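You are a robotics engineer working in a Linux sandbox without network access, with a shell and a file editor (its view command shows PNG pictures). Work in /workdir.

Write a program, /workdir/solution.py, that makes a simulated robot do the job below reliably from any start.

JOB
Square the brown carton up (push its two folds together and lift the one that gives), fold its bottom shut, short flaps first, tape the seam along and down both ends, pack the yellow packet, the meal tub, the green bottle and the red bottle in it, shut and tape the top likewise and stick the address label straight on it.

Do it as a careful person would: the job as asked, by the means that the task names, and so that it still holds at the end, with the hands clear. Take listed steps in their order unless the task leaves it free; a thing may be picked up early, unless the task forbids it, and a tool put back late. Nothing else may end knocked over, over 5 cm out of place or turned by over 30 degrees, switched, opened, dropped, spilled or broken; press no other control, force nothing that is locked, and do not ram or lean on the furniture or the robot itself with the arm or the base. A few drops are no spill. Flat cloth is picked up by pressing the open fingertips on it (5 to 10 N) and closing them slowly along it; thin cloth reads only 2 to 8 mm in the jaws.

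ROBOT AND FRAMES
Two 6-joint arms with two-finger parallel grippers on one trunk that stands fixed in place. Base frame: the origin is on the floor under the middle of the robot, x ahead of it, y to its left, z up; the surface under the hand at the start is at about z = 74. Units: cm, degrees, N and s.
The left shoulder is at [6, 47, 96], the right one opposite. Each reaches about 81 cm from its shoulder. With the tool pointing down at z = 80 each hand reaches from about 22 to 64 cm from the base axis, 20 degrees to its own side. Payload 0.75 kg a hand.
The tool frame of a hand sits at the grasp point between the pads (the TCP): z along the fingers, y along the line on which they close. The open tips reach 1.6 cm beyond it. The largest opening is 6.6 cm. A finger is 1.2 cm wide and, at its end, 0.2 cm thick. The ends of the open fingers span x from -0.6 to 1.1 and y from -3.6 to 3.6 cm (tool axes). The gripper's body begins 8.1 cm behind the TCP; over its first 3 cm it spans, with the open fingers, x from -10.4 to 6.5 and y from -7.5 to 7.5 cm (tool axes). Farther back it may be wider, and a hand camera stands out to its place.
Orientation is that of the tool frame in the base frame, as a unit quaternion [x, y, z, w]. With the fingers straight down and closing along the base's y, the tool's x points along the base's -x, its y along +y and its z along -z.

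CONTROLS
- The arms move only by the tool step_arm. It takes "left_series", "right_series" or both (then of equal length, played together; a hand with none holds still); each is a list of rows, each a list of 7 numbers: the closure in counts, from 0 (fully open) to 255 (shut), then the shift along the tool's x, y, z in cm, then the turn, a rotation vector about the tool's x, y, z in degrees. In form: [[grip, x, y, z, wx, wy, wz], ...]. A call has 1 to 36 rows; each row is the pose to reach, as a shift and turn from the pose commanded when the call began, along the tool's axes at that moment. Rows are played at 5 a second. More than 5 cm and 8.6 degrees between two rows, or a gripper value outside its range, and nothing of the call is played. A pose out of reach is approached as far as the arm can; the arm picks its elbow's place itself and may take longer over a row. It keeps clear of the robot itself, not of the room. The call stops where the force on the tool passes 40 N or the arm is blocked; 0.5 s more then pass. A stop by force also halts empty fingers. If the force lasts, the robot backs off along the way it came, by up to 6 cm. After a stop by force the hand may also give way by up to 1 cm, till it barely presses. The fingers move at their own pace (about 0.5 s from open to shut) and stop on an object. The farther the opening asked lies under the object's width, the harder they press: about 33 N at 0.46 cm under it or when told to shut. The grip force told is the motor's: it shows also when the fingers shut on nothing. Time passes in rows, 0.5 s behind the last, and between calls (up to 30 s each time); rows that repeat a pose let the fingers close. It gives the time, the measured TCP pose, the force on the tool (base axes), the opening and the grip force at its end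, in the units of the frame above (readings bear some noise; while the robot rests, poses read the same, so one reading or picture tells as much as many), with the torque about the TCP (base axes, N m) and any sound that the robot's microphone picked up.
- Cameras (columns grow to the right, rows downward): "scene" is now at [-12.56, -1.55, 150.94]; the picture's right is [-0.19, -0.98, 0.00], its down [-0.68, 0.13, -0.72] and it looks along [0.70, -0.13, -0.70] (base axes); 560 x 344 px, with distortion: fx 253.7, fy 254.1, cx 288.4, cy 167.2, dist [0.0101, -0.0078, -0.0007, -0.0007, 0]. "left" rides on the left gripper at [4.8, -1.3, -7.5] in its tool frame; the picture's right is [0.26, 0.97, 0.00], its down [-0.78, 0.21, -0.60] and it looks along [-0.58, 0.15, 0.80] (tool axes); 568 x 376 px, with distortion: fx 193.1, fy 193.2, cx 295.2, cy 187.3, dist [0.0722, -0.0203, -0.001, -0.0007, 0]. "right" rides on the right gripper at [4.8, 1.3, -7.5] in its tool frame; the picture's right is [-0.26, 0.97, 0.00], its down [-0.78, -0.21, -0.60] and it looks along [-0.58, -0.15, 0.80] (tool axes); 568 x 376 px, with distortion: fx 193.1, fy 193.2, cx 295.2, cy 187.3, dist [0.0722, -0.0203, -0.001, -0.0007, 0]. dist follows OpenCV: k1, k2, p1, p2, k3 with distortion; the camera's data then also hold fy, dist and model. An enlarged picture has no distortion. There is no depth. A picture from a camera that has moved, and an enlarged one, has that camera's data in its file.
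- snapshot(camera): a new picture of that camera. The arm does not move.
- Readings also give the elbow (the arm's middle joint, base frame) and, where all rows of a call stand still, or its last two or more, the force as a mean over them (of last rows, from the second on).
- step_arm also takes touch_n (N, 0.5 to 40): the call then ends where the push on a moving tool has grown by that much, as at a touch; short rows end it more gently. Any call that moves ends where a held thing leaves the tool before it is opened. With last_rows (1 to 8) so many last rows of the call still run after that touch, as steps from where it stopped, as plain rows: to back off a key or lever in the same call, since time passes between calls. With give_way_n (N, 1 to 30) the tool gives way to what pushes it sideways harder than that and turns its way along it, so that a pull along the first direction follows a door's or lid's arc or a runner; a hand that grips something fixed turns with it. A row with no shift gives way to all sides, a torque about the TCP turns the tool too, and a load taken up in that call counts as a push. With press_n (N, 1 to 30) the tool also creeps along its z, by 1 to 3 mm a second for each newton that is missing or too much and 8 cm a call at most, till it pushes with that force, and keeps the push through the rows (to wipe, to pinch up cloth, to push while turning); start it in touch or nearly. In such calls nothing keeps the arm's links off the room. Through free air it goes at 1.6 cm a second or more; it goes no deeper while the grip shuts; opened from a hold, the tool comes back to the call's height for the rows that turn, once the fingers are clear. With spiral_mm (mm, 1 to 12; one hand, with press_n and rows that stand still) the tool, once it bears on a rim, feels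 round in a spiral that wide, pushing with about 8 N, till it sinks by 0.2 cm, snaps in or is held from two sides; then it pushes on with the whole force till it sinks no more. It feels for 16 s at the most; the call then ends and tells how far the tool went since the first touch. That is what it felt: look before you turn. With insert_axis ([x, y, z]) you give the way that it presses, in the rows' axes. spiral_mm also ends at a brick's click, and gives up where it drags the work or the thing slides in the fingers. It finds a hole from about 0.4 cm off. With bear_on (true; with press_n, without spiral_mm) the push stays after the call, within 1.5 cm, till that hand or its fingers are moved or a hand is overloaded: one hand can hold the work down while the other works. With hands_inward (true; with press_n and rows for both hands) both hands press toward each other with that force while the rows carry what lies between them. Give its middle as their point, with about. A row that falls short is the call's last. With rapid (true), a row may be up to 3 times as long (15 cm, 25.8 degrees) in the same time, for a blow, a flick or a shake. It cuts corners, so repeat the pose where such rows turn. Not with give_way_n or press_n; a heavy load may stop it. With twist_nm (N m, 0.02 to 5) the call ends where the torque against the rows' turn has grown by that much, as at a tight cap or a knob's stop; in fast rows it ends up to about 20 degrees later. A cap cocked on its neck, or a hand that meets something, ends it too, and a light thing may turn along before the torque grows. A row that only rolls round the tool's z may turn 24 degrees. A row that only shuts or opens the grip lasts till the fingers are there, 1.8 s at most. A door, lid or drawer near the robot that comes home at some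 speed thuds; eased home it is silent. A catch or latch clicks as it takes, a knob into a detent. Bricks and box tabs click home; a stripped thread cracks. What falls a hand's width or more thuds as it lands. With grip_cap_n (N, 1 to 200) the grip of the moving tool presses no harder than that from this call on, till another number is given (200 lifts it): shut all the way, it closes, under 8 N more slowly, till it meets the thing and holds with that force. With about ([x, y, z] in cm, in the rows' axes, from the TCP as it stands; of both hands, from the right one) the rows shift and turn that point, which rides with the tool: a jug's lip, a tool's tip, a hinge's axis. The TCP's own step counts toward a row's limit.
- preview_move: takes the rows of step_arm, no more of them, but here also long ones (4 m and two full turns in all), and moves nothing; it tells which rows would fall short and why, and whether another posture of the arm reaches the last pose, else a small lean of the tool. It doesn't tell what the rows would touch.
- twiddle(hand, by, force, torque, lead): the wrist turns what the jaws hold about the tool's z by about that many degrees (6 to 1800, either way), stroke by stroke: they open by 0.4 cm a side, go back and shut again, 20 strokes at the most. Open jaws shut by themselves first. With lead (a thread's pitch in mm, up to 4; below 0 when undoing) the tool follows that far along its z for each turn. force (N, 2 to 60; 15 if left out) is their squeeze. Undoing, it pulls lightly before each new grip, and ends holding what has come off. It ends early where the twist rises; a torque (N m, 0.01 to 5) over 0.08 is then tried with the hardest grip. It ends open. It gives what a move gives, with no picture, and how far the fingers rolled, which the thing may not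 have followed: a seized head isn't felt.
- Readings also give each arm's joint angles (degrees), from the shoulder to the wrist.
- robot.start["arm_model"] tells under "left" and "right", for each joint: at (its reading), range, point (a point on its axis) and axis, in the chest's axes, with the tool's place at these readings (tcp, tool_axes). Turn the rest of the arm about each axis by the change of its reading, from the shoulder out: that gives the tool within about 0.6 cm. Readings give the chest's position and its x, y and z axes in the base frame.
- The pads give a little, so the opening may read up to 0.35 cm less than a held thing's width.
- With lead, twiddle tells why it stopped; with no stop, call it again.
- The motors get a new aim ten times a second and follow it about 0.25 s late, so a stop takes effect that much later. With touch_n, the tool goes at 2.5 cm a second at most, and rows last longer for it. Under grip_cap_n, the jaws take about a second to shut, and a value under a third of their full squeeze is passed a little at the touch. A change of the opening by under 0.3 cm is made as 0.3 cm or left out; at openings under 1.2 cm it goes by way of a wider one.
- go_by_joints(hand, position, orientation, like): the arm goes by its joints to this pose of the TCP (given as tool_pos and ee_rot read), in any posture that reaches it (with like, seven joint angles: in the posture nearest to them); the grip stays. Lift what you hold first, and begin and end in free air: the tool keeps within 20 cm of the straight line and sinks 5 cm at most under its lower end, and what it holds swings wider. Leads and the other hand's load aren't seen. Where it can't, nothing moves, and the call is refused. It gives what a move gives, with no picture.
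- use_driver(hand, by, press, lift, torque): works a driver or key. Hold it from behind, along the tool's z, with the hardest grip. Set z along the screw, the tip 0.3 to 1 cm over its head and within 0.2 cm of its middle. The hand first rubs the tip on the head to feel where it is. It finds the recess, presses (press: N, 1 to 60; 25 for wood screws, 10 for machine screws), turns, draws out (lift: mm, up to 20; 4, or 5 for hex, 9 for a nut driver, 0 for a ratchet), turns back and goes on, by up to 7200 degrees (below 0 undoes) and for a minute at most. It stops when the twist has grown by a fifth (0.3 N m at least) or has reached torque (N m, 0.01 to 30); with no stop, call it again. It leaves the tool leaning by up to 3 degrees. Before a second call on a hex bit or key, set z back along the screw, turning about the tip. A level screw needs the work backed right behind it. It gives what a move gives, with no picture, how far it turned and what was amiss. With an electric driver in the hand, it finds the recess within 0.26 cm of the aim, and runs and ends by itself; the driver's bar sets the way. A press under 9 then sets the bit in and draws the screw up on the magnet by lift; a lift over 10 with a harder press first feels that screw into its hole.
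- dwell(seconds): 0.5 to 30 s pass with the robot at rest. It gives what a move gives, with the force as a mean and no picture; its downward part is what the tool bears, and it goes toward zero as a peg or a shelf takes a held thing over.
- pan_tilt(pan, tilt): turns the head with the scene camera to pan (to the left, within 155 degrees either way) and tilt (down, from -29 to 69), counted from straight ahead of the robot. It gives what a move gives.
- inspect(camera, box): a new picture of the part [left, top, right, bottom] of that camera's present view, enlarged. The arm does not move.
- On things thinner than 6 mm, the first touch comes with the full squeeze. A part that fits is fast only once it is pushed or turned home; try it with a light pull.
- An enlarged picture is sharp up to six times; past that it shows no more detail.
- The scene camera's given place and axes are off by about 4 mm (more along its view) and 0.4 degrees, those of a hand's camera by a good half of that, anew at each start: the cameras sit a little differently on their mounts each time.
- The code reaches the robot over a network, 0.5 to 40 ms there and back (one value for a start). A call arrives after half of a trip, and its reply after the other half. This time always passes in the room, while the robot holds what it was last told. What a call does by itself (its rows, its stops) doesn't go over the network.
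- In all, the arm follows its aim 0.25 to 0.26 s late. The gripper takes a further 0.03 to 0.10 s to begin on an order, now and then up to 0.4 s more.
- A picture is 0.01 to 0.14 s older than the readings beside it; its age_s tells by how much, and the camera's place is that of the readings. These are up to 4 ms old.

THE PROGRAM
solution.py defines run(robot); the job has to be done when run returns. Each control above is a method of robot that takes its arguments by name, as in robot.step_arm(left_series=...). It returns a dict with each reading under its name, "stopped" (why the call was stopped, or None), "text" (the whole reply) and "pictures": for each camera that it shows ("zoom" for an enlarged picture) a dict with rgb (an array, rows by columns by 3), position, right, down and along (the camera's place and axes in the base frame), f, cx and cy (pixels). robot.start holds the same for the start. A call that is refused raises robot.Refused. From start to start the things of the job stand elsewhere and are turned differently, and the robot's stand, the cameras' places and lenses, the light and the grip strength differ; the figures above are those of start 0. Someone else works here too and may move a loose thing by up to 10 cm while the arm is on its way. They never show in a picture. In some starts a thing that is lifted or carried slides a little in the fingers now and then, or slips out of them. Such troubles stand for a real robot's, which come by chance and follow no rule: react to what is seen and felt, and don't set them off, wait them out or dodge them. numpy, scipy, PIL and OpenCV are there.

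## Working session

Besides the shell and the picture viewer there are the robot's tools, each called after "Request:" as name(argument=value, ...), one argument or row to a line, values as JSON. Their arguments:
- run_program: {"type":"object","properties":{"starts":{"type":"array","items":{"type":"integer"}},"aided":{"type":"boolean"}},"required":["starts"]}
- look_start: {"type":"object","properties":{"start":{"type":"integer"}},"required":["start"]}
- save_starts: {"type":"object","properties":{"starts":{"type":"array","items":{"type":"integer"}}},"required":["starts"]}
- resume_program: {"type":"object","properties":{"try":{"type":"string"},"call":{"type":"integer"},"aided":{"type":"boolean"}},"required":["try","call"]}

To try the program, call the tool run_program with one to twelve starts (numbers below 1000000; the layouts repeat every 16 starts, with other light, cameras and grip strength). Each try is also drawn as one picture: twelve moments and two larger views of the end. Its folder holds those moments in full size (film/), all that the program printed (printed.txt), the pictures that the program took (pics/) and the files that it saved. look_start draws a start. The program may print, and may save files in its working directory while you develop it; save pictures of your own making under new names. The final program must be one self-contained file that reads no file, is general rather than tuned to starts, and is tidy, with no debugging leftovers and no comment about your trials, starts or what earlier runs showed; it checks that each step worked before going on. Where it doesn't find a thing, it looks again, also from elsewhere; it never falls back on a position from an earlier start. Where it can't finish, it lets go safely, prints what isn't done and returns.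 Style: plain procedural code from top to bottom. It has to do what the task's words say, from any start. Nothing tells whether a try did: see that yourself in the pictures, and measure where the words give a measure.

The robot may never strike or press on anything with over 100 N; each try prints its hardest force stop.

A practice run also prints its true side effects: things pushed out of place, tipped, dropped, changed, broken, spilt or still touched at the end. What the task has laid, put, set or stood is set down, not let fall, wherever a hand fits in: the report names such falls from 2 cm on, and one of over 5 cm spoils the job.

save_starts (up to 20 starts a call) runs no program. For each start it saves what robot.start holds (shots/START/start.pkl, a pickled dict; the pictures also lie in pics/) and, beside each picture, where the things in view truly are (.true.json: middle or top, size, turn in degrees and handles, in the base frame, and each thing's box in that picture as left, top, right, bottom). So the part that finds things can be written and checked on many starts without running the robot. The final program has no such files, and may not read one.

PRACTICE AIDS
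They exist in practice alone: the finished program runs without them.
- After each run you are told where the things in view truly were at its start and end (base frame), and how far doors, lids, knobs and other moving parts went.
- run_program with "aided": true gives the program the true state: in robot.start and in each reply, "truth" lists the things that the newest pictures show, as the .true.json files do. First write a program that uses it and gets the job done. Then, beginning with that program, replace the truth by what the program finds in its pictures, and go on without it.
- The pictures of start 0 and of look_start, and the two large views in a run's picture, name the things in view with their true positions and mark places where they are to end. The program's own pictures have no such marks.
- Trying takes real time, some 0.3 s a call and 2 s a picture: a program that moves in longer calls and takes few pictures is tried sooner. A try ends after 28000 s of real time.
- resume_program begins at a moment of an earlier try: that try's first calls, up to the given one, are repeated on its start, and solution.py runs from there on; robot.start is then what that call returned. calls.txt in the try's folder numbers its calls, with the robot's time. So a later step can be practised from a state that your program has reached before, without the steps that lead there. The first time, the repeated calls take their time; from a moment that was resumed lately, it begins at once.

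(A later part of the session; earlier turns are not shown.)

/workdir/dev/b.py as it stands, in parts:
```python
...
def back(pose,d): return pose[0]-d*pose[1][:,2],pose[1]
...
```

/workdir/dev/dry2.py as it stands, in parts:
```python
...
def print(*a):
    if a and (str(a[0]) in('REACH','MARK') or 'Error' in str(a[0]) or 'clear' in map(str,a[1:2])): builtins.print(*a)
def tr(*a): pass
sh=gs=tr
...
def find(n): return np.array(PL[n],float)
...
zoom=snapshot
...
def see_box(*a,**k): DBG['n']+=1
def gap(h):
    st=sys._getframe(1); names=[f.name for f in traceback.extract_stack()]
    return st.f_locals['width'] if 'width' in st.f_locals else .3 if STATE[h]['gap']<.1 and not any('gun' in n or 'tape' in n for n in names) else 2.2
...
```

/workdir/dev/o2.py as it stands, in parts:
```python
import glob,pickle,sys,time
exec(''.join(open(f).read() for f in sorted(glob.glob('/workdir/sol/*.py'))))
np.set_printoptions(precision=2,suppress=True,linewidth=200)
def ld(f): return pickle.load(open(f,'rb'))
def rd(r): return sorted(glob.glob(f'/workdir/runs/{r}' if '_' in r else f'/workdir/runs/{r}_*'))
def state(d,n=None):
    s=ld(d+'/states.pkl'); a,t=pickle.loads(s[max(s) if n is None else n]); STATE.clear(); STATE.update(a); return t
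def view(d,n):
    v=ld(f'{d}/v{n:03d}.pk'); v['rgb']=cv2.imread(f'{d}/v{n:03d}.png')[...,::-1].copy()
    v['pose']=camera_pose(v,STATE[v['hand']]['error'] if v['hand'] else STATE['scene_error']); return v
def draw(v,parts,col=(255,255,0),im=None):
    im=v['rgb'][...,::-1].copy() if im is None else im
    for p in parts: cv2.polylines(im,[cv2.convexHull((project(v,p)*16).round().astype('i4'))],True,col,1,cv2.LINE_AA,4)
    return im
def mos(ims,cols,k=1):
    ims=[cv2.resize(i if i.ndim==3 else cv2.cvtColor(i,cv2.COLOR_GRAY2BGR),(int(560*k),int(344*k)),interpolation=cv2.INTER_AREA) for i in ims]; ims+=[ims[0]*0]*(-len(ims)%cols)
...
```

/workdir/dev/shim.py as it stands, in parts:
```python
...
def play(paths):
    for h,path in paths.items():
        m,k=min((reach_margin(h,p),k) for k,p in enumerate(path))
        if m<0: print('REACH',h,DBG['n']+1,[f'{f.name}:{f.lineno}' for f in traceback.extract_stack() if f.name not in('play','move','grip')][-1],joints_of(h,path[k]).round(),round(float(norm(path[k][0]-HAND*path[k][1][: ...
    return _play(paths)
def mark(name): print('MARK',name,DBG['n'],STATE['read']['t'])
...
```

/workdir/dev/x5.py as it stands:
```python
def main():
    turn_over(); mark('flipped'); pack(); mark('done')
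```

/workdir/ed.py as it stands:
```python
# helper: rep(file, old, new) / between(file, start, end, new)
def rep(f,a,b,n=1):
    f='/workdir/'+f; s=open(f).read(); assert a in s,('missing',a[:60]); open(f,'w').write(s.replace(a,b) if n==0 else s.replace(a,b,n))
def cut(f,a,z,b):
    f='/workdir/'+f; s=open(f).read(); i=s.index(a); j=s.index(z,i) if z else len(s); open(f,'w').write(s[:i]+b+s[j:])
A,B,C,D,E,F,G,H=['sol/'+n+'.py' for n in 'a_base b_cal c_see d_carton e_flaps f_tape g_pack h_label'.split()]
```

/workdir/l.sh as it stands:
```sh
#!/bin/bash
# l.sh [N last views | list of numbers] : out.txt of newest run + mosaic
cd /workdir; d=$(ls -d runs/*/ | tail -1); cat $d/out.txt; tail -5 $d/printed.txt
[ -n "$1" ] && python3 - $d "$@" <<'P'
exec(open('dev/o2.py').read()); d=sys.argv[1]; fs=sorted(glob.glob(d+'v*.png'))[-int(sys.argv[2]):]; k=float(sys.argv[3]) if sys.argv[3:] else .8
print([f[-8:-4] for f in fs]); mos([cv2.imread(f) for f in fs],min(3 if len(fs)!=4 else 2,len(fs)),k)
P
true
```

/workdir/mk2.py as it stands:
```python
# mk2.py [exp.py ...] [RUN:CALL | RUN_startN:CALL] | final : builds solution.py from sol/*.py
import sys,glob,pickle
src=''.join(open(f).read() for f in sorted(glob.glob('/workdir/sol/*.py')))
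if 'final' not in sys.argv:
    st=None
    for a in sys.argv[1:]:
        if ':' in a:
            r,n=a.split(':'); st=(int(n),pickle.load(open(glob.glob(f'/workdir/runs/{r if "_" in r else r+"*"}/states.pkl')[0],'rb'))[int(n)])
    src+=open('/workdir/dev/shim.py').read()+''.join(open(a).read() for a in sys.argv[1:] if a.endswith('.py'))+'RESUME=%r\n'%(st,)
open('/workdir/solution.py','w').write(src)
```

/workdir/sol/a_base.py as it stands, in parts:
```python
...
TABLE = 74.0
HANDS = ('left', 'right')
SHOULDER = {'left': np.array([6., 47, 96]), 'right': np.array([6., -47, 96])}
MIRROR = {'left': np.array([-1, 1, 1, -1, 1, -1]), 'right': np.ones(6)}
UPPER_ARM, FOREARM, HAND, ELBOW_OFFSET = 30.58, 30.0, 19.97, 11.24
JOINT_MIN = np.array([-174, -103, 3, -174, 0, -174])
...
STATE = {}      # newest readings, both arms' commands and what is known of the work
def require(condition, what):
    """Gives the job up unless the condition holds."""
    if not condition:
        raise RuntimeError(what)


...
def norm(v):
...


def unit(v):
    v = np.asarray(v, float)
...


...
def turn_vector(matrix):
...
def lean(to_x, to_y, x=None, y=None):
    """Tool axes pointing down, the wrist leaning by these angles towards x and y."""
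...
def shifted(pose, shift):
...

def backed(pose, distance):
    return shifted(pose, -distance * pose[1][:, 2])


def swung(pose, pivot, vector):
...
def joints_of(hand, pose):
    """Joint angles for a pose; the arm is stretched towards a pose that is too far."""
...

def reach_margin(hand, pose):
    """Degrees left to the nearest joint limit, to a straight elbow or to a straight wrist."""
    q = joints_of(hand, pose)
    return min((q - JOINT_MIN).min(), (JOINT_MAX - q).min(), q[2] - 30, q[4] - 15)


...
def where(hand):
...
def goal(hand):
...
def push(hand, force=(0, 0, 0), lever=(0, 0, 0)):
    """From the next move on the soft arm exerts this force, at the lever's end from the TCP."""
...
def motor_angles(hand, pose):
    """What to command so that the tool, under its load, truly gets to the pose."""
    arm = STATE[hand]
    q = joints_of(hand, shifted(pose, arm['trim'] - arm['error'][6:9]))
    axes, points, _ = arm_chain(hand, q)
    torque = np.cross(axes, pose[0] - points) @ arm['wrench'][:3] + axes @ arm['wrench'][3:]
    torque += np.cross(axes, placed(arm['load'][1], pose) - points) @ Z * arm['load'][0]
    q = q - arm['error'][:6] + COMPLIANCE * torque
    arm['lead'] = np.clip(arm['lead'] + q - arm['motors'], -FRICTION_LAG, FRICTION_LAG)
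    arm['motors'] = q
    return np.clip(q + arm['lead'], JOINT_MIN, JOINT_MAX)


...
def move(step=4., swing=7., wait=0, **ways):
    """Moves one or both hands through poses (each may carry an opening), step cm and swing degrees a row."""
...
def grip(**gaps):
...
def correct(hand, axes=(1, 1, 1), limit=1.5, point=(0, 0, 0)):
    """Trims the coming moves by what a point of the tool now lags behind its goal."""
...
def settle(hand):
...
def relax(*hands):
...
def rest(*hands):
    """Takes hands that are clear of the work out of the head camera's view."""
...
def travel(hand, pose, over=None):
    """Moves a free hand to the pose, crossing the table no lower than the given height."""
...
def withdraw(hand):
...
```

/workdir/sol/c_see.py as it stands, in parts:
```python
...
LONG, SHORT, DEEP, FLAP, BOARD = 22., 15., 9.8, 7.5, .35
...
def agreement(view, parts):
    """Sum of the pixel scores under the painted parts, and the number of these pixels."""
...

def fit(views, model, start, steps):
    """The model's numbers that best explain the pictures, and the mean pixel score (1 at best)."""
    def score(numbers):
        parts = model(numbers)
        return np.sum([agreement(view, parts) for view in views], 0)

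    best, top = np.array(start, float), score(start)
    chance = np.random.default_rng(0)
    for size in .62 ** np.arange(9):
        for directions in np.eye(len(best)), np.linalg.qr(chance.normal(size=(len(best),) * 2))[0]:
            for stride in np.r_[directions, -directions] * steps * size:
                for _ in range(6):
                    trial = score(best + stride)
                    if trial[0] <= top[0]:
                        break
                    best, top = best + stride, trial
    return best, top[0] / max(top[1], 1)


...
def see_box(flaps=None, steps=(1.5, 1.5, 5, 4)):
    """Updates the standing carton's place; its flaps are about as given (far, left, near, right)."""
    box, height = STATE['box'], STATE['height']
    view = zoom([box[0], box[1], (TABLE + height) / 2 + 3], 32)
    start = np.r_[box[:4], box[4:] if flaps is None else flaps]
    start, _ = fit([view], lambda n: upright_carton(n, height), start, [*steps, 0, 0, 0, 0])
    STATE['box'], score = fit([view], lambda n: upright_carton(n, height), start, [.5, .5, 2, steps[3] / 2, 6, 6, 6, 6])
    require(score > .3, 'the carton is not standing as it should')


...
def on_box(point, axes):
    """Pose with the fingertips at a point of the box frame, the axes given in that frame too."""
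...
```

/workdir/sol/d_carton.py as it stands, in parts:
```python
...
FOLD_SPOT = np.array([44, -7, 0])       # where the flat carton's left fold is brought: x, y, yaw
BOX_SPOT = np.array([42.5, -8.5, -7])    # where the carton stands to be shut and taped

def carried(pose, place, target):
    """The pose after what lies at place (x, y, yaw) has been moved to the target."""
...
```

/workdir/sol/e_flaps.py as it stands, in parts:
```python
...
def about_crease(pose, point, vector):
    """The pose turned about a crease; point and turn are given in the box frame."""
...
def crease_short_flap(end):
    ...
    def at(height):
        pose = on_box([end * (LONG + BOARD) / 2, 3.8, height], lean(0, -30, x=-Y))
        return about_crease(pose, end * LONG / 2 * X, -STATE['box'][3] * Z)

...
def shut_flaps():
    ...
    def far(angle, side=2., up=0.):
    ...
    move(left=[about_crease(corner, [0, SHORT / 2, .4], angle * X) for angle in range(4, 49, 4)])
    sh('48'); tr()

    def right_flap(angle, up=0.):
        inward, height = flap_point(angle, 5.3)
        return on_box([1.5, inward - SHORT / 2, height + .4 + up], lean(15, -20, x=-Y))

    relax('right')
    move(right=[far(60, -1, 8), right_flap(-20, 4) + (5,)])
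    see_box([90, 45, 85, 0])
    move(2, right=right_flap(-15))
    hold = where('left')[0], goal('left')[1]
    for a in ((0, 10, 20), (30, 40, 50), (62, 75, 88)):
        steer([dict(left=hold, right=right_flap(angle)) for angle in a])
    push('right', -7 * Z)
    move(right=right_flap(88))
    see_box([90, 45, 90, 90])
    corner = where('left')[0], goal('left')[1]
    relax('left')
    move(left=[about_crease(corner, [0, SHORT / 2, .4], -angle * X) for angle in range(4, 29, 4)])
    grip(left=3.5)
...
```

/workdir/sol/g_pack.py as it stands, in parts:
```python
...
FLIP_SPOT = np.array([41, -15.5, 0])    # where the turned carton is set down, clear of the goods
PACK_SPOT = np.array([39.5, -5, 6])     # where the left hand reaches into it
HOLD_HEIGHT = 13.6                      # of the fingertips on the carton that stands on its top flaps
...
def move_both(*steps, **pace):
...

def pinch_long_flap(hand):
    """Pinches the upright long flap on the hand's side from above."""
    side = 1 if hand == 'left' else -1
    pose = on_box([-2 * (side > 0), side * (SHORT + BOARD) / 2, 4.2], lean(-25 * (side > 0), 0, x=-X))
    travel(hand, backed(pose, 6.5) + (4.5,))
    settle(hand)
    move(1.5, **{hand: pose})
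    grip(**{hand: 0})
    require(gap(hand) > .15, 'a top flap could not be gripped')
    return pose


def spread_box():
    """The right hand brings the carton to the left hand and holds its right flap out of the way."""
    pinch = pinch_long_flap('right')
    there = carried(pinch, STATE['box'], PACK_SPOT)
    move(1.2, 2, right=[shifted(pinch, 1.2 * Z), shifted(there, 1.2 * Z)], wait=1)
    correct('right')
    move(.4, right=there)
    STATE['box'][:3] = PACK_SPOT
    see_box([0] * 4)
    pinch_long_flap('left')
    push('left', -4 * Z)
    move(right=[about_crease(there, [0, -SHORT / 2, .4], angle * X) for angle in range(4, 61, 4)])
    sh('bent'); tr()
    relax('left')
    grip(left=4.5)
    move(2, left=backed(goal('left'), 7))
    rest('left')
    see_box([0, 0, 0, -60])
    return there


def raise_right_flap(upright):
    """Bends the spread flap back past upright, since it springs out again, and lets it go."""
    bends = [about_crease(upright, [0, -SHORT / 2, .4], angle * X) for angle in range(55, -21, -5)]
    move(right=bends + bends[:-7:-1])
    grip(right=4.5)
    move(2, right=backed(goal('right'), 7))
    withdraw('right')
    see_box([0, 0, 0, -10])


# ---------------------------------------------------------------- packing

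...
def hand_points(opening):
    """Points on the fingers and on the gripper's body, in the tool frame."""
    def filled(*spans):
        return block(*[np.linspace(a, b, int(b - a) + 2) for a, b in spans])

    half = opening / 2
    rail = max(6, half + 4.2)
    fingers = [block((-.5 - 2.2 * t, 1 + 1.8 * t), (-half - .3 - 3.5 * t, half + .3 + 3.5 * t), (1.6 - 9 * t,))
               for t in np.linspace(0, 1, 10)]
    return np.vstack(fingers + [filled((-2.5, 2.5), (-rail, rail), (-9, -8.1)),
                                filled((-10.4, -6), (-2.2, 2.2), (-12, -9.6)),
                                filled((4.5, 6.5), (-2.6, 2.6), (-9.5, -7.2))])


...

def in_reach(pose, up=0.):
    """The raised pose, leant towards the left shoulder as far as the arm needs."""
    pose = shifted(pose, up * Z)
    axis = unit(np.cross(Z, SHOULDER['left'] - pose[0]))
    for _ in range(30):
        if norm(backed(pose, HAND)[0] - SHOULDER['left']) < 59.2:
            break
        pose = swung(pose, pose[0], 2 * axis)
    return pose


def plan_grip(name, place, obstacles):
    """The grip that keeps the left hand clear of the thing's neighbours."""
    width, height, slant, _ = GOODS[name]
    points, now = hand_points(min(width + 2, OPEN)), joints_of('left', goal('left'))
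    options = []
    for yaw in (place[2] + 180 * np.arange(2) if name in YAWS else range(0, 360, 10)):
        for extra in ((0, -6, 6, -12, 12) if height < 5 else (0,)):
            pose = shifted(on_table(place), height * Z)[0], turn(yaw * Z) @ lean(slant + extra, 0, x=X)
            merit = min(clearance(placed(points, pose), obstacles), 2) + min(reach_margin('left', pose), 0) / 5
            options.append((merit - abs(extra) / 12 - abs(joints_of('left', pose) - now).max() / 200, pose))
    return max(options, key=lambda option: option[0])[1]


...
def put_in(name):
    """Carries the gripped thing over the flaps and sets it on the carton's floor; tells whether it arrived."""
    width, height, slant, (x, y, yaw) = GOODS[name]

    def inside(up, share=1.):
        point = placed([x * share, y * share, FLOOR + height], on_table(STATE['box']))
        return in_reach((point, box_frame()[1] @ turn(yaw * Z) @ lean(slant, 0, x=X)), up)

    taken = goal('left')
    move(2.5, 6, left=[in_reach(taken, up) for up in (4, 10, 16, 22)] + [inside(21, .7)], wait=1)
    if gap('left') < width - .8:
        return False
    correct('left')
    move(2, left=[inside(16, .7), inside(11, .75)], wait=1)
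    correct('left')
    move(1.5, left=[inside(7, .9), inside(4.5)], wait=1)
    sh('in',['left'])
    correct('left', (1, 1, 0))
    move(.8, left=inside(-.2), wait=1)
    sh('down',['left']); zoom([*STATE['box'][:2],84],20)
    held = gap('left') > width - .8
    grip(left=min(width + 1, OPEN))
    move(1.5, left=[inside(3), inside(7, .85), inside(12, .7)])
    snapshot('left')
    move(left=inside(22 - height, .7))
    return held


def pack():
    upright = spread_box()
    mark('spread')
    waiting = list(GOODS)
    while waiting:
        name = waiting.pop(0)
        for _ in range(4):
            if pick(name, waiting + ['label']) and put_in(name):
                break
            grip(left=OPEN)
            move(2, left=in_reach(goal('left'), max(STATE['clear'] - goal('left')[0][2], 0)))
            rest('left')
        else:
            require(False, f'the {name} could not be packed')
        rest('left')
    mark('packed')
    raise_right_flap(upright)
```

```bash
cd /workdir && ./l.sh | cut -c1-150; ls runs/065*/v*.png | sed 's/.*v//;s/.png//' | xargs
```

```text
up 202 bb=90 fb=90 lb=90 lw=87 rb=90 ton [42.4, -3.9, 93.0] y178 t86
low 205 bb=90 fb=90 lb=89 lw=87 rb=89 ton [40.9, -7.7, 81.4] y1 t86
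see [ 41.3 -15.4  -0.5  -2.9][ 1 76 53  2] err[-0.  -0.  -0.5] 210 lw=87 ton [41.1, -7.7, 79.5] y0 t90
MARK flipped 210 404.9
see [39.7 -4.9  5.6 -3.3][ 0 81 55  0] err[-0.1  0.1 -0.4] 216 bb=90 lb=89 lw=87 rb=89 ton [38.6, 2.6, 79.5] y6 t90
bent 220 l [36.4  2.6 89.9] e[-0.   0.  -0.3] F[ 1 -4  8] g0.24 r [ 41.1 -17.   87.6] e[0.1 0.1 0.3] F[ 1 -1  5] g0.27
 220 bb=90 bt=-57 fb=90 lb=89 lw=87 ton [38.6, 2.8, 79.5] y6 t90
see [41.4 -3.5 -3.4  4.9][-49  -3  53 -61] err[ 2.2 -0.3 -9.4] 224 bb=90 bt=-33 ft=-12 lw=87 rb=89 ton [38.2, 3.6, 86.7] y6 t117
MARK spread 224 432.6
hover 229 yellow packet [48.5 31.  75.9] err [-0.   0.3] 2
yellow packet clear 2.4 [-12.  38.  95. -27.  51. 111.]
pick 232 l [48.7 30.9 76.8] e[ 0.2 -0.1  0.1] F[-3  0  2] g6.4
in 236 l [44.  -7.2 83.1] e[ 0.  -0.5  1.1] F[-11  13  12] g4.29
down 237 l [43.7 -7.2 79.3] e[-0.2 -0.5  2.1] F[-6  4 20] g4.29
hover 248 meal tub [40.1 18.   0. ] err [-0.1 -0. ] 0
meal tub clear 4.6 [-46.  29. 112.  29.  25. -61.]
pick 250 l [40.  18.1 77.8] e[-0.2  0.1  0.1] F[1 0 3] g6.4
in 254 l [37.8 -6.9 82.9] e[-0.   0.1 -0. ] F[-1  1  3] g5.1
down 255 l [37.6 -7.5 79.1] e[-0.2 -0.5  0.9] F[ 2 -3  9] g5.1
hover 266 green bottle [47.9 21.9  0. ] err [0. 0.] 0
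green bottle clear 5.3 [-36.  25. 108.  30.  24. -50.]
pick 269 l [48.1 21.8 82.7] e[ 0.2 -0.1  0.3] F[2 0 2] g4.4
in 274 l [48.  -5.  87.4] e[-1.6 -1.2 -0.3] F[-12  11   0] g2.51
down 275 l [49.  -4.9 84.6] e[-0.6 -1.1  1.6] F[-11   6  10] g2.48
REACH left 285 travel:294 [-38.  52.  27.   4.  97. -78.] 60.0
hover 286 red bottle [52.5 12.1  0. ] err [-0.  0.] 0
red bottle clear 1.7 [-38.  56.  44.   4.  79. -79.]
pick 289 l [52.5 12.1 82.4] e[-0.  -0.1 -0.1] F[ 2 -1  2] g4.4
in 294 l [33.  -2.8 87.6] e[-0.2 -0.2 -0.2] F[ 1 -4  2] g2.51
down 295 l [33.1 -3.  84.1] e[-0.1 -0.5  1. ] F[ 1 -4 10] g2.51
MARK packed 301 561.7
see [38.5 -3.9  4.4 22.8][-49  82  49 -12] err[-0.7  0.4 -1.6]old 307 bt=-3 ton [38.0, 3.3, 79.7] y6 t91
MARK done 307 573.5
END 307 real 415
210 216 224 225 226 227 229 238 241 244 245 246 248 256 259 262 263 264 266 276 279 282 283 284 286 296 299 307
```

```bash
cd /workdir && cat > v.sh <<'E'
#!/bin/bash
# v.sh RUN scale n n n ... : mosaic of views
cd /workdir; python3 - "$@" <<'P'
exec(open('dev/o2.py').read()); d=rd(sys.argv[1])[0]; n=sys.argv[3:]; k=float(sys.argv[2])
mos([cv2.imread(f'{d}/v{int(i):03d}.png') for i in n],min(2 if len(n)==4 and k>.65 else 3 if k>.65 else 4,len(n)),k)
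P
E
chmod +x v.sh; ./v.sh 065 .6 216 224 238 256 276 296 299 307
```

```text
(no output)
```

View /workdir/pics/m.png

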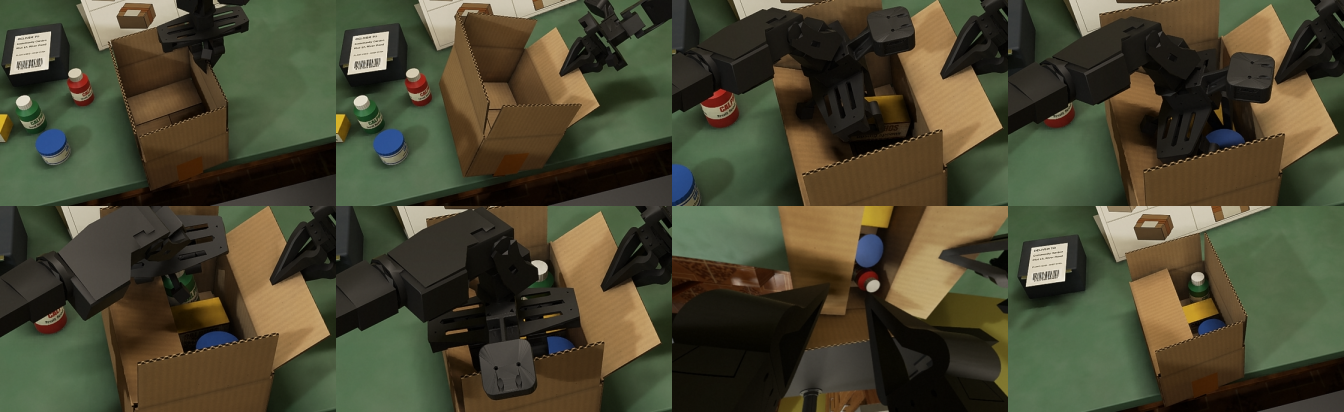

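```bash
cd /workdir && python3 - <<'E'
from ed import *
cut(G,"def pinch_long_flap","# ---------------------------------------------------------------- packing",'''def on_long_flap(hand, outward=0.):
    """Pose that pinches the long flap on the hand's side, with the flap bent outward by this angle."""
    side = 1 if hand == 'left' else -1
    pose = on_box([-2 * (side > 0), side * (SHORT + BOARD) / 2, 4.4], lean(-25 * (side > 0), 0, x=-X))
    return about_crease(pose, [0, side * SHORT / 2, .4], -side * outward * X)


def pinch(hand, pose):
    travel(hand, backed(pose, 6) + (5.5,), TABLE + 22)
    settle(hand)
    move(1.5, **{hand: pose})
    grip(**{hand: 0})
    require(gap(hand) > .12, 'a top flap could not be gripped')


def unpinch(hand):
    relax(hand)
    grip(**{hand: 4.5})
    move(2, **{hand: backed(goal(hand), 7)})
    withdraw(hand)


def spread_box():
    """Brings the carton within the left hand's reach and bends its right flap out of that hand's way."""
    here = on_long_flap('right')
    there = carried(here, STATE['box'], PACK_SPOT)
    pinch('right', here)
    move(1.2, 2, right=[shifted(here, 1.2 * Z), shifted(there, 1.2 * Z)], wait=1)
    correct('right')
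    move(.4, right=there)
    STATE['box'][:3] = PACK_SPOT
    see_box([0] * 4)
    pinch('left', on_long_flap('left'))
    push('left', -4 * Z)
    move(right=[about_crease(there, [0, -SHORT / 2, .4], angle * X) for angle in np.r_[5:91:5, 85:49:-5]])
    sh('bent'); tr()
    unpinch('right')
    unpinch('left')
    see_box([0, 0, 0, -48])


def raise_right_flap():
    """Bends the spread flap back past upright, since it springs out again."""
    outward = -STATE['box'][7]
    pinch('right', on_long_flap('right', outward))
    move(right=[on_long_flap('right', angle) for angle in np.r_[outward:-25:-5, -25:11:5]])
    unpinch('right')
    see_box([0, 0, 0, -10])


''')
rep(G,"    upright = spread_box()\n","    spread_box()\n")
rep(G,"raise_right_flap(upright)","raise_right_flap()")
rep(G,"        rest('left')\n    mark('packed')","        rest('left')\n        see_box()\n    mark('packed')")
rep(C,"def fit(views, model, start, steps):","def fit(views, model, start, steps, doubt=0.):")
rep(C,"""and the mean pixel score (1 at best).\"\"\"""","""and the mean pixel score (1 at best).

    Leaving the start by a step has to gain more than the doubt, in pixels.
    \"\"\"""")
rep(C,"return np.sum([agreement(view, parts) for view in views], 0)","stray = (numbers - start) / np.maximum(steps, 1e-6)\n        return np.sum([agreement(view, parts) for view in views], 0) - [doubt * stray @ stray, 0]")
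rep(C,"    best, top = np.array(start, float), score(start)","    best = np.array(start, float)\n    top = score(best)")
rep(C,"[.5, .5, 2, steps[3] / 2, 6, 6, 6, 6])","[.5, .5, 2, steps[3] / 2, 6, 6, 6, 6], 12)")
E
echo "def main():
    see_box([0]*4); pack(); mark('done')" > dev/x5.py; python3 mk2.py dev/x5.py 065:210 && python3 dev/dry2.py | grep -v "clear\|MARK"
```

```text
REACH left 294 travel:294 [-39.  52.  27.   4.  98. -98.] 60.0
```

Request:
resume_program(
  try="065_start0",
  call=210,
  aided=true,
)

```text
start 0: the program ran to its end; ended at 605 s after 124 calls; force stops 0; side effects: green bottle was let fall 5 cm into its place; picture: runs/066_start0/film.png
truly, at the start (base frame, cm): yellow packet middle [48.5, 30.7, 75.7], turned -106.0 degrees; brown carton inside top [42.3, -5.0, 81.8], turned -105.0 degrees; meal tub middle [40.2, 18.0, 76.2], turned 96.0 degrees; green bottle middle [47.9, 21.9, 78.2], turned -126.0 degrees; red bottle middle [52.5, 12.1, 78.2], turned -118.0 degrees; address label middle [62.0, 21.0, 81.5], turned -93.0 degrees; brown carton back bottom flap middle [34.1, -18.2, 75.1], turned to 0.0 degrees (shut 90.0, open 0.0); brown carton front bottom flap middle [38.1, -3.8, 74.2], turned to 0.0 degrees (shut 90.0, open 0.0); brown carton back wall middle [42.9, -20.7, 75.1], turned to 178.0 degrees (shut 90.0, open 0.0); brown carton left bottom flap middle [39.4, -0.5, 74.8], turned to 0.0 degrees (shut 90.0, open 0.0); brown carton left wall middle [47.8, -2.8, 74.8], turned to 2.0 degrees (shut 90.0, open 0.0); brown carton back top flap middle [51.7, -23.1, 75.1], turned to 0.0 degrees (shut 90.0, open 0.0); brown carton front top flap middle [55.7, -8.6, 74.2], turned to 0.0 degrees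 (shut 90.0, open 0.0); brown carton left top flap middle [56.2, -5.1, 74.8], turned to 0.0 degrees (shut 90.0, open 0.0); label feeder middle [64.5, 20.8, 77.7], turned -93.0 degrees
truly, at the end (base frame, cm): brown carton middle [38.4, 3.0, 79.5], turned 6.0 degrees; yellow packet middle [42.5, -7.2, 76.4], turned -80.0 degrees; brown carton inside top [39.2, -4.6, 74.8], turned 6.0 degrees; meal tub middle [36.1, -8.7, 76.9], turned 4.0 degrees; green bottle middle [48.7, -6.1, 79.0], turned -112.0 degrees; red bottle middle [31.5, -5.4, 79.0], turned 38.0 degrees; address label middle [62.0, 21.0, 81.5], turned -93.0 degrees; red tape gun middle [48.1, -65.8, 76.9], turned -5.0 degrees; brown carton back top flap middle [40.7, -12.5, 88.6], turned to -5.2 degrees (shut 90.0, open 0.0)
truly, parts that move: brown carton back bottom flap turns from 90 (shut) to 0 (open) degrees: 0 at the start, 0 to 90.2 on the way, 90 at the end; brown carton front bottom flap turns from 90 (shut) to 0 (open) degrees: 0 at the start, 0 to 90.3 on the way, 90 at the end; brown carton back wall turns from 90 (shut) to 0 (open) degrees: 178 at the start, 92.6 to 178 on the way, 92.6 at the end; brown carton left bottom flap turns from 90 (shut) to 0 (open) degrees: 0 at the start, 0 to 89.8 on the way, 89.7 at the end; brown carton left wall turns from 90 (shut) to 0 (open) degrees: 2 at the start, 2 to 87.4 on the way, 87.4 at the end; brown carton back top flap turns from 90 (shut) to 0 (open) degrees: 0 at the start, -50.1 to 1.4 on the way, -5.2 at the end; brown carton front top flap turns from 90 (shut) to 0 (open) degrees: 0 at the start, -0.3 to 8.4 on the way, 1.2 at the end; brown carton left top flap turns from 90 (shut) to 0 (open) degrees: 0 at the start, -0.5 to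 0 on the way, -0.5 at the end
```

```bash
cd /workdir && ./l.sh | grep -v "hover\|clear\|^pick" | sed 's/ [bflr]b=[0-9]*//g' | cut -c1-150; ./v.sh 066 .6 $(grep "^down" runs/066*/out.txt | awk '{print $2+1, $2+4}')
```

```text
see [ 41.4 -15.4  -0.1  -2. ][ 1 43 33  2] err[ 0.  -0.  -0.1] 211 lw=87 ton [41.1, -7.7, 79.5] y0 t90
see [39.7 -5.1  5.1 -0.9][ 2 46 36  1] err[ 0.3  0.  -0.9] 218 lw=87 ton [38.3, 2.5, 79.5] y6 t89
bent 223 l [36.4  2.5 90.3] e[-0.2  0.2 -0. ] F[ 0 -1  7] g0.24 r [ 41.1 -16.8  88.3] e[ 0.2  0.1 -0. ] F[ 1 -2 -4] g0.24
 223 bt=-50 lw=87 ton [38.3, 2.8, 79.5] y6 t90
see [39.3 -4.5  6.  -2.4][  0   0  41 -39] err[-0.1  0.3 -0. ]old 232 bt=-40 ton [38.3, 2.8, 79.5] y6 t90
MARK spread 232 442.4
in 246 l [42.3 -7.3 82.1] e[-0.  -0.1  0.1] F[-9 14  1] g4.29
down 247 l [42.4 -7.3 77.8] e[ 0.1 -0.   0.6] F[-5  7  7] g4.29
see [39.  -4.8  6.1 -3.3][ -3  48  19 -36] err[-0.5  0.1  0.1]old 254 bt=-40 ton [38.3, 2.7, 79.5] y6 t90
in 265 l [36.1 -8.8 83. ] e[0.1 0.  0. ] F[1 0 2] g5.1
down 266 l [36.  -8.8 78.3] e[0.  0.  0.1] F[0 0 4] g5.1
see [39.  -4.8  6.1 -5.2][ -4  54  19 -36] err[-0.5  0.1  0.1]old 273 bt=-40 ton [38.3, 2.7, 79.5] y6 t90
in 284 l [47.1 -3.8 87.7] e[-0.  -0.1  0.1] F[-2 -2  4] g2.51
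down 285 l [47.2 -4.9 88.1] e[ 0.1 -1.2  5.1] F[-10   9  25] g2.51
see [39.  -4.8  5.9 -5.2][ -4  58  19 -36] err[-0.4  0.  -0.1]old 292 bt=-40 ton [38.3, 2.8, 79.5] y6 t90
REACH left 296 travel:294 [-38.  54.  23.   3.  99. -57.] 60.3
REACH left 308 travel:294 [-38.  54.  23.   3.  99. -57.] 60.3
in 316 l [30.8 -4.9 87.6] e[ 0.   0.2 -0.1] F[ 1 -1  1] g2.48
down 317 l [31.  -5.4 85.1] e[ 0.2 -0.3  2. ] F[-2  5 19] g2.48
see [39.  -4.8  5.8 -4.5][ -3  63  19 -36] err[-0.4  0.1 -0.2]old 324 bt=-40 ton [38.3, 2.7, 79.5] y6 t90
MARK packed 324 586.4
see [39.4 -4.5  5.9 -3.1][ 0 37 16 -5] err[-0.1  0.1 -0.1]old 334 bt=-5 ton [38.4, 3.0, 79.5] y6 t90
MARK done 334 604.7
END 334 real 339
```

View /workdir/pics/m.png

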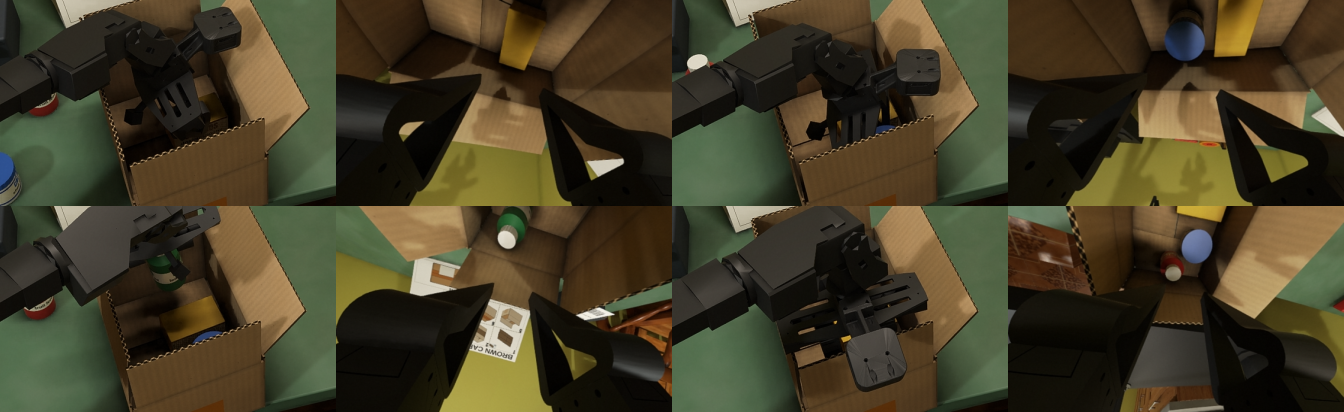

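```bash
cd /workdir && python3 - <<'E'
from ed import *
rep(G,"np.array([39.5, -5, 6])    ","np.array([37.5, -4.5, 0])  ")
rep(D,"np.array([42.5, -8.5, -7])   ","np.array([43, -9, -3])      ")
cut(G,"def raise_right_flap","# ---------------------------------------------------------------- packing",'''def return_box():
    """Bends the spread flap back, past upright since it springs out again, and slides the carton back."""
    outward = -STATE['box'][7]
    pinch('right', on_long_flap('right', outward))
    move(right=[on_long_flap('right', angle) for angle in np.r_[outward:-22:-5, -22:9:5]])
    pinch('left', on_long_flap('left'))
    move_both({hand: shifted(carried(goal(hand), STATE['box'], BOX_SPOT), .3 * Z) for hand in HANDS},
              step=.5, wait=1)
    STATE['box'][:3] = BOX_SPOT
    unpinch()
    see_box([0, 0, 0, -7])


''')
cut(G,"def unpinch","def spread_box",'''def unpinch():
    relax(*HANDS)
    grip(right=4.5)
    grip(left=4.5)
    move_both({hand: backed(goal(hand), 9) for hand in HANDS}, step=2)
    rest(*HANDS)


''')
rep(G,"    unpinch('right')\n    unpinch('left')\n    see_box([0, 0, 0, -48])","    unpinch()\n    see_box([0, 0, 0, -40])")
rep(G,"85:49:-5","85:39:-5")
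rep(G,"        see_box()\n    mark('packed')","        see_box([0, 0, 0, -40])\n    mark('packed')")
rep(G,"raise_right_flap()","return_box()")
rep(G,"    rail = max(6, half + 4.2)\n","")
rep(G,"(-rail, rail)","(-7.5, 7.5)")
cut(G,"GOODS = ","FLOOR","""GOODS = {'yellow packet': (4.4, 2.7, 21, (2.5, -3.1, 100)), 'meal tub': (5.2, 3.7, 21, (-3.1, -3.9, 72)),
         'green bottle': (2.5, 8.4, 36, (8.4, -4.4, 155)), 'red bottle': (2.5, 8.5, 4, (-8.5, -1.5, 0))}
""")
cut(G,"    correct('left', (1, 1, 0))","    held = gap",'''    correct('left', (1, 1, 0))
    for aside in (0, 0), (0, -.8), (-.7 * np.sign(x), -.4), (.7 * np.sign(x), -.4), (0, .8):
        if any(aside):
            move(1.5, left=inside(5))
        move(.8, wait=1, left=[shifted(inside(up), [*aside, 0]) for up in (4.5, -.1)])
        sh('down',['left'])
        if where('left')[0][2] < goal('left')[0][2] + 1.2:
            break
    require(where('left')[0][2] < goal('left')[0][2] + 4, f'there is no room for the {name}')
    zoom([*STATE['box'][:2],84],20)
''')
rep(C,"    require(score > .3, 'the carton is not standing","    require(score > .3, 'the carton is not standing")
rep(E,"    move(right=[far(60, -1, 8), right_flap(-20, 4) + (5,)])","    move(right=[far(60, -1, 8), right_flap(-28, 4) + (5,)])")
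rep(E,"    move(2, right=right_flap(-15))","    move(2, right=right_flap(-25))")
rep(E,"((0, 10, 20), (30","((-8, 0, 10, 20), (30")
E
echo "def main():
    see_box([0]*4); pack(); mark('done'); shut_flaps(); mark('shut'); raise_gun(); tape_seam(); mark('taped'); lay_gun(np.array([51,-44,5.])); see_box([90]*4); mark('end')" > dev/x5.py; python3 mk2.py dev/x5.py 065:210 && python3 dev/dry2.py | grep -v "clear\|MARK"; grep -h "hover" runs/051*/out.txt
```

```text
REACH left 290 travel:294 [-39.  52.  27.   4.  98. -98.] 60.0
REACH right 328 crease_short_flap:836 [ 45.  30.  96. -61.   7.   1.] 44.8
CLEAR 396 ['tape_seam:1024'] hands 1.9 table 13.5
hover 48 tape gun [ 51.3 -46.5  -9.8] err [ 0.2 -0.1] 0
```

```bash
cd /workdir && cat > /tmp/a.py <<'E'
exec(open('dev/o2.py').read())
for H in (17.8,10.4):
  STATE['height']=TABLE+H; STATE['box']=np.r_[BOX_SPOT,0,0,0,0,0]
  for end in (1,-1):
    for l in (10,20,30,40,50):
        p=on_box([end*11.17,3.8,4.8],lean(0,-l,x=-Y)); P=[backed(p,7)]+[about_crease(p,end*11*X,-end*a*Y) for a in range(0,51,10)]
        Q=np.array([joints_of('right',p) for p in P]).round().astype(int); print(H,end,l,'q3',Q[:2,2],'q5',Q[:,3],'q6',Q[:,4],'q7',Q[:,5].min(),Q[:,5].max())
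E
python3 /tmp/a.py
```

```text
17.8 1 10 q3 [19 19] q5 [  8   8   0  -8 -18 -33 -54] q6 [105  99  92  74  59  48  42] q7 -47 -5
17.8 1 20 q3 [19 19] q5 [ 16  16   9   1  -9 -27 -56] q6 [99 93 77 60 45 33 27] q7 -51 -3
17.8 1 30 q3 [19 27] q5 [ 25  24  20  14   6 -11 -61] q6 [93 83 64 48 34 20 12] q7 -61 0
17.8 1 40 q3 [49 47] q5 [ 36  35  33  32  32  37 141] q6 [75 69 55 41 27 13  3] q7 -94 156
17.8 1 50 q3 [63 58] q5 [ 49  49  50  54  63  84 122] q6 [67 61 50 39 28 20 18] q7 -143 172
17.8 -1 10 q3 [65 75] q5 [ 5  5 14 22 29 38 48] q6 [ 86  75  83  93 102 112 121] q7 -37 -25
17.8 -1 20 q3 [80 85] q5 [12 12 21 28 35 42 49] q6 [ 72  62  71  80  89  98 106] q7 -43 -36
17.8 -1 30 q3 [93 95] q5 [21 22 30 37 42 48 54] q6 [60 50 60 69 78 86 94] q7 -50 -43
17.8 -1 40 q3 [105 103] q5 [35 38 43 48 52 56 61] q6 [50 41 51 60 69 77 84] q7 -62 -50
17.8 -1 50 q3 [114 111] q5 [54 60 61 62 64 67 69] q6 [44 35 45 54 62 70 76] q7 -84 -58
10.4 1 10 q3 [19 19] q5 [  8   8   0  -9 -21 -41 -65] q6 [99 93 79 61 48 39 36] q7 -48 10
10.4 1 20 q3 [19 20] q5 [ 16  16  10   2 -12 -38 -78] q6 [93 86 63 47 34 24 23] q7 -53 21
10.4 1 30 q3 [47 45] q5 [  26   26   22   18    9  -24 -116] q6 [75 69 52 37 22  9 12] q7 -65 56
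10.4 1 40 q3 [61 57] q5 [ 39  39  39  41  50  95 172] q6 [65 59 45 32 18  8 14] q7 -153 125
10.4 1 50 q3 [71 65] q5 [ 53  54  58  67  84 113 143] q6 [60 54 44 33 25 22 25] q7 -174 150
10.4 -1 10 q3 [79 84] q5 [ 5  6 15 22 29 35 44] q6 [ 73  62  71  81  91 102 113] q7 -43 -33
10.4 -1 20 q3 [92 93] q5 [13 14 23 30 36 41 47] q6 [59 50 60 70 80 89 99] q7 -49 -40
10.4 -1 30 q3 [103 102] q5 [25 28 35 40 45 49 54] q6 [47 39 50 60 70 79 88] q7 -58 -51
10.4 -1 40 q3 [113 110] q5 [44 50 52 54 56 59 62] q6 [39 31 42 53 62 71 79] q7 -77 -59
10.4 -1 50 q3 [122 116] q5 [69 79 73 71 70 71 72] q6 [37 31 40 49 58 66 73] q7 -107 -68
```

```bash
cd /workdir && python3 - <<'E'
from ed import *
rep(A,"def reach_margin(",'''def within_reach(hand, pose):
    """The pose, leant towards the shoulder as far as the arm needs to reach it."""
    home, back = SHOULDER[hand] - pose[0], -pose[1][:, 2]
    widest = np.arccos(np.clip((home @ home + HAND ** 2 - REACH ** 2) / (2 * HAND * norm(home)), -1, 1))
    excess = np.degrees(np.arccos(np.clip(unit(home) @ back, -1, 1)) - widest)
    return swung(pose, pose[0], excess * unit(np.cross(back, home))) if excess > 0 else pose


def reach_margin(''')
rep(A,"UPPER_ARM, FOREARM, HAND, ELBOW_OFFSET = 30.58, 30.0, 19.97, 11.24","UPPER_ARM, FOREARM, HAND, ELBOW_OFFSET, REACH = 30.58, 30.0, 19.97, 11.24, 59.6")
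rep(A,"joints_of(hand, shifted(pose, arm['trim'] - arm['error'][6:9]))","joints_of(hand, within_reach(hand, shifted(pose, arm['trim'] - arm['error'][6:9])))")
rep(A,"def backed(",'''def raised(pose, height):
    return shifted(pose, height * Z)


def backed(''')
cut(G,"def in_reach","def plan_grip","")
rep(G,"in_reach(","raised(",0)
rep(E,"3.8, height], lean(0, -30, x=-Y))","3.4, height], lean(0, -24, x=-Y))")
import re,glob
for f in glob.glob('sol/*.py'):
    s=open(f).read()
    # shifted(P, k * Z) -> raised(P, k)
    out='';i=0
    while True:
        j=s.find('shifted(',i)
        if j<0: break
        d=0;k=j+8;c=None
        while True:
            ch=s[k]
            if ch in '([': d+=1
            elif ch in ')]':
                if d==0: break
                d-=1
            elif ch==',' and d==0: c=k
            k+=1
        arg=s[c+1:k].strip() if c else ''
        if re.fullmatch(r'[\d.]+ \* Z',arg): s=s[:j]+'raised('+s[j+8:c]+', '+arg[:-4]+s[k:]
        i=j+6
    open(f,'w').write(s)
rep('dev/shim.py',"m,k=min((reach_margin(h,p),k)","m,k=min((reach_margin(h,within_reach(h,p[:2]))-99*(norm(turn_vector(within_reach(h,p[:2])[1].T@p[1]))>12 and p[0][2]<97),k)")
E
python3 mk2.py dev/x5.py 065:210 && python3 dev/dry2.py | grep -v "clear\|MARK"; sed -i 's/51,-44,5\./51.3,-46.5,-9.8/' dev/x5.py; python3 mk2.py dev/x5.py 065:210
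```

```text
CLEAR 397 ['tape_seam:1036'] hands 1.9 table 13.5
```

Request:
resume_program(
  try="065_start0",
  call=210,
  aided=true,
)

```text
start 0: the program ran to its end; ended at 748 s after 195 calls; force stops 0; side effects: order front top is still touched; order gun is still touched; picture: runs/067_start0/film.png
truly, at the start (base frame, cm): yellow packet middle [48.5, 30.7, 75.7], turned -106.0 degrees; brown carton inside top [42.3, -5.0, 81.8], turned -105.0 degrees; meal tub middle [40.2, 18.0, 76.2], turned 96.0 degrees; green bottle middle [47.9, 21.9, 78.2], turned -126.0 degrees; red bottle middle [52.5, 12.1, 78.2], turned -118.0 degrees; address label middle [62.0, 21.0, 81.5], turned -93.0 degrees; brown carton back bottom flap middle [34.1, -18.2, 75.1], turned to 0.0 degrees (shut 90.0, open 0.0); brown carton front bottom flap middle [38.1, -3.8, 74.2], turned to 0.0 degrees (shut 90.0, open 0.0); brown carton back wall middle [42.9, -20.7, 75.1], turned to 178.0 degrees (shut 90.0, open 0.0); brown carton left bottom flap middle [39.4, -0.5, 74.8], turned to 0.0 degrees (shut 90.0, open 0.0); brown carton left wall middle [47.8, -2.8, 74.8], turned to 2.0 degrees (shut 90.0, open 0.0); brown carton back top flap middle [51.7, -23.1, 75.1], turned to 0.0 degrees (shut 90.0, open 0.0); brown carton front top flap middle [55.7, -8.6, 74.2], turned to 0.0 degrees (shut 90.0, open 0.0); brown carton left top flap middle [56.2, -5.1, 74.8], turned to 0.0 degrees (shut 90.0, open 0.0); label feeder middle [64.5, 20.8, 77.7], turned -93.0 degrees
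truly, at the end (base frame, cm): brown carton middle [41.9, -0.6, 79.5], turned 3.0 degrees; yellow packet middle [45.3, -11.2, 76.4], turned -81.0 degrees; meal tub middle [39.7, -11.9, 76.9], turned -3.0 degrees; red bottle middle [33.9, -9.5, 79.0], turned 34.0 degrees; address label middle [62.0, 21.0, 81.5], turned -93.0 degrees; brown carton front top flap middle [42.1, -4.4, 84.8], turned to 90.3 degrees (shut 90.0, open 0.0); red tape gun middle [21.9, -9.2, 91.9], turned 8.0 degrees; brown carton left top flap middle [35.0, -8.6, 84.4], turned to 90.0 degrees (shut 90.0, open 0.0); brown carton back top flap middle [42.7, -12.1, 84.8], turned to 90.2 degrees (shut 90.0, open 0.0); brown carton front bottom flap middle [42.1, -4.4, 74.2], turned to 90.0 degrees (shut 90.0, open 0.0); brown carton left wall middle [31.2, -8.8, 79.5], turned to 89.0 degrees (shut 90.0, open 0.0); brown carton left bottom flap middle [35.0, -8.6, 74.5], turned to 89.7 degrees (shut 90.0, open 0.0); brown carton back wall middle [42.9, -15.9, 79.5], turned to 91.0 degrees (shut 90.0, open 0.0); brown carton back bottom flap middle [42.7, -12.1, 74.2], turned to 90.0 degrees (shut 90.0, open 0.0); label feeder middle [64.5, 20.8, 77.7], turned -93.0 degrees; carton leaflet middle [80.3, -10.3, 87.3], turned -76.0 degrees
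truly, parts that move: brown carton back bottom flap turns from 90 (shut) to 0 (open) degrees: 0 at the start, 0 to 90.1 on the way, 90 at the end; brown carton front bottom flap turns from 90 (shut) to 0 (open) degrees: 0 at the start, 0 to 90.1 on the way, 90 at the end; brown carton back wall turns from 90 (shut) to 0 (open) degrees: 178 at the start, 91 to 178 on the way, 91 at the end; brown carton left bottom flap turns from 90 (shut) to 0 (open) degrees: 0 at the start, 0 to 89.9 on the way, 89.7 at the end; brown carton left wall turns from 90 (shut) to 0 (open) degrees: 2 at the start, 2 to 89 on the way, 89 at the end; brown carton back top flap turns from 90 (shut) to 0 (open) degrees: 0 at the start, -40.3 to 90.3 on the way, 90.2 at the end; brown carton front top flap turns from 90 (shut) to 0 (open) degrees: 0 at the start, -0.1 to 90.3 on the way, 90.3 at the end; brown carton left top flap turns from 90 (shut) to 0 (open) degrees: 0 at the start, -0.9 to 99.3 on the way, 90 at the end
```

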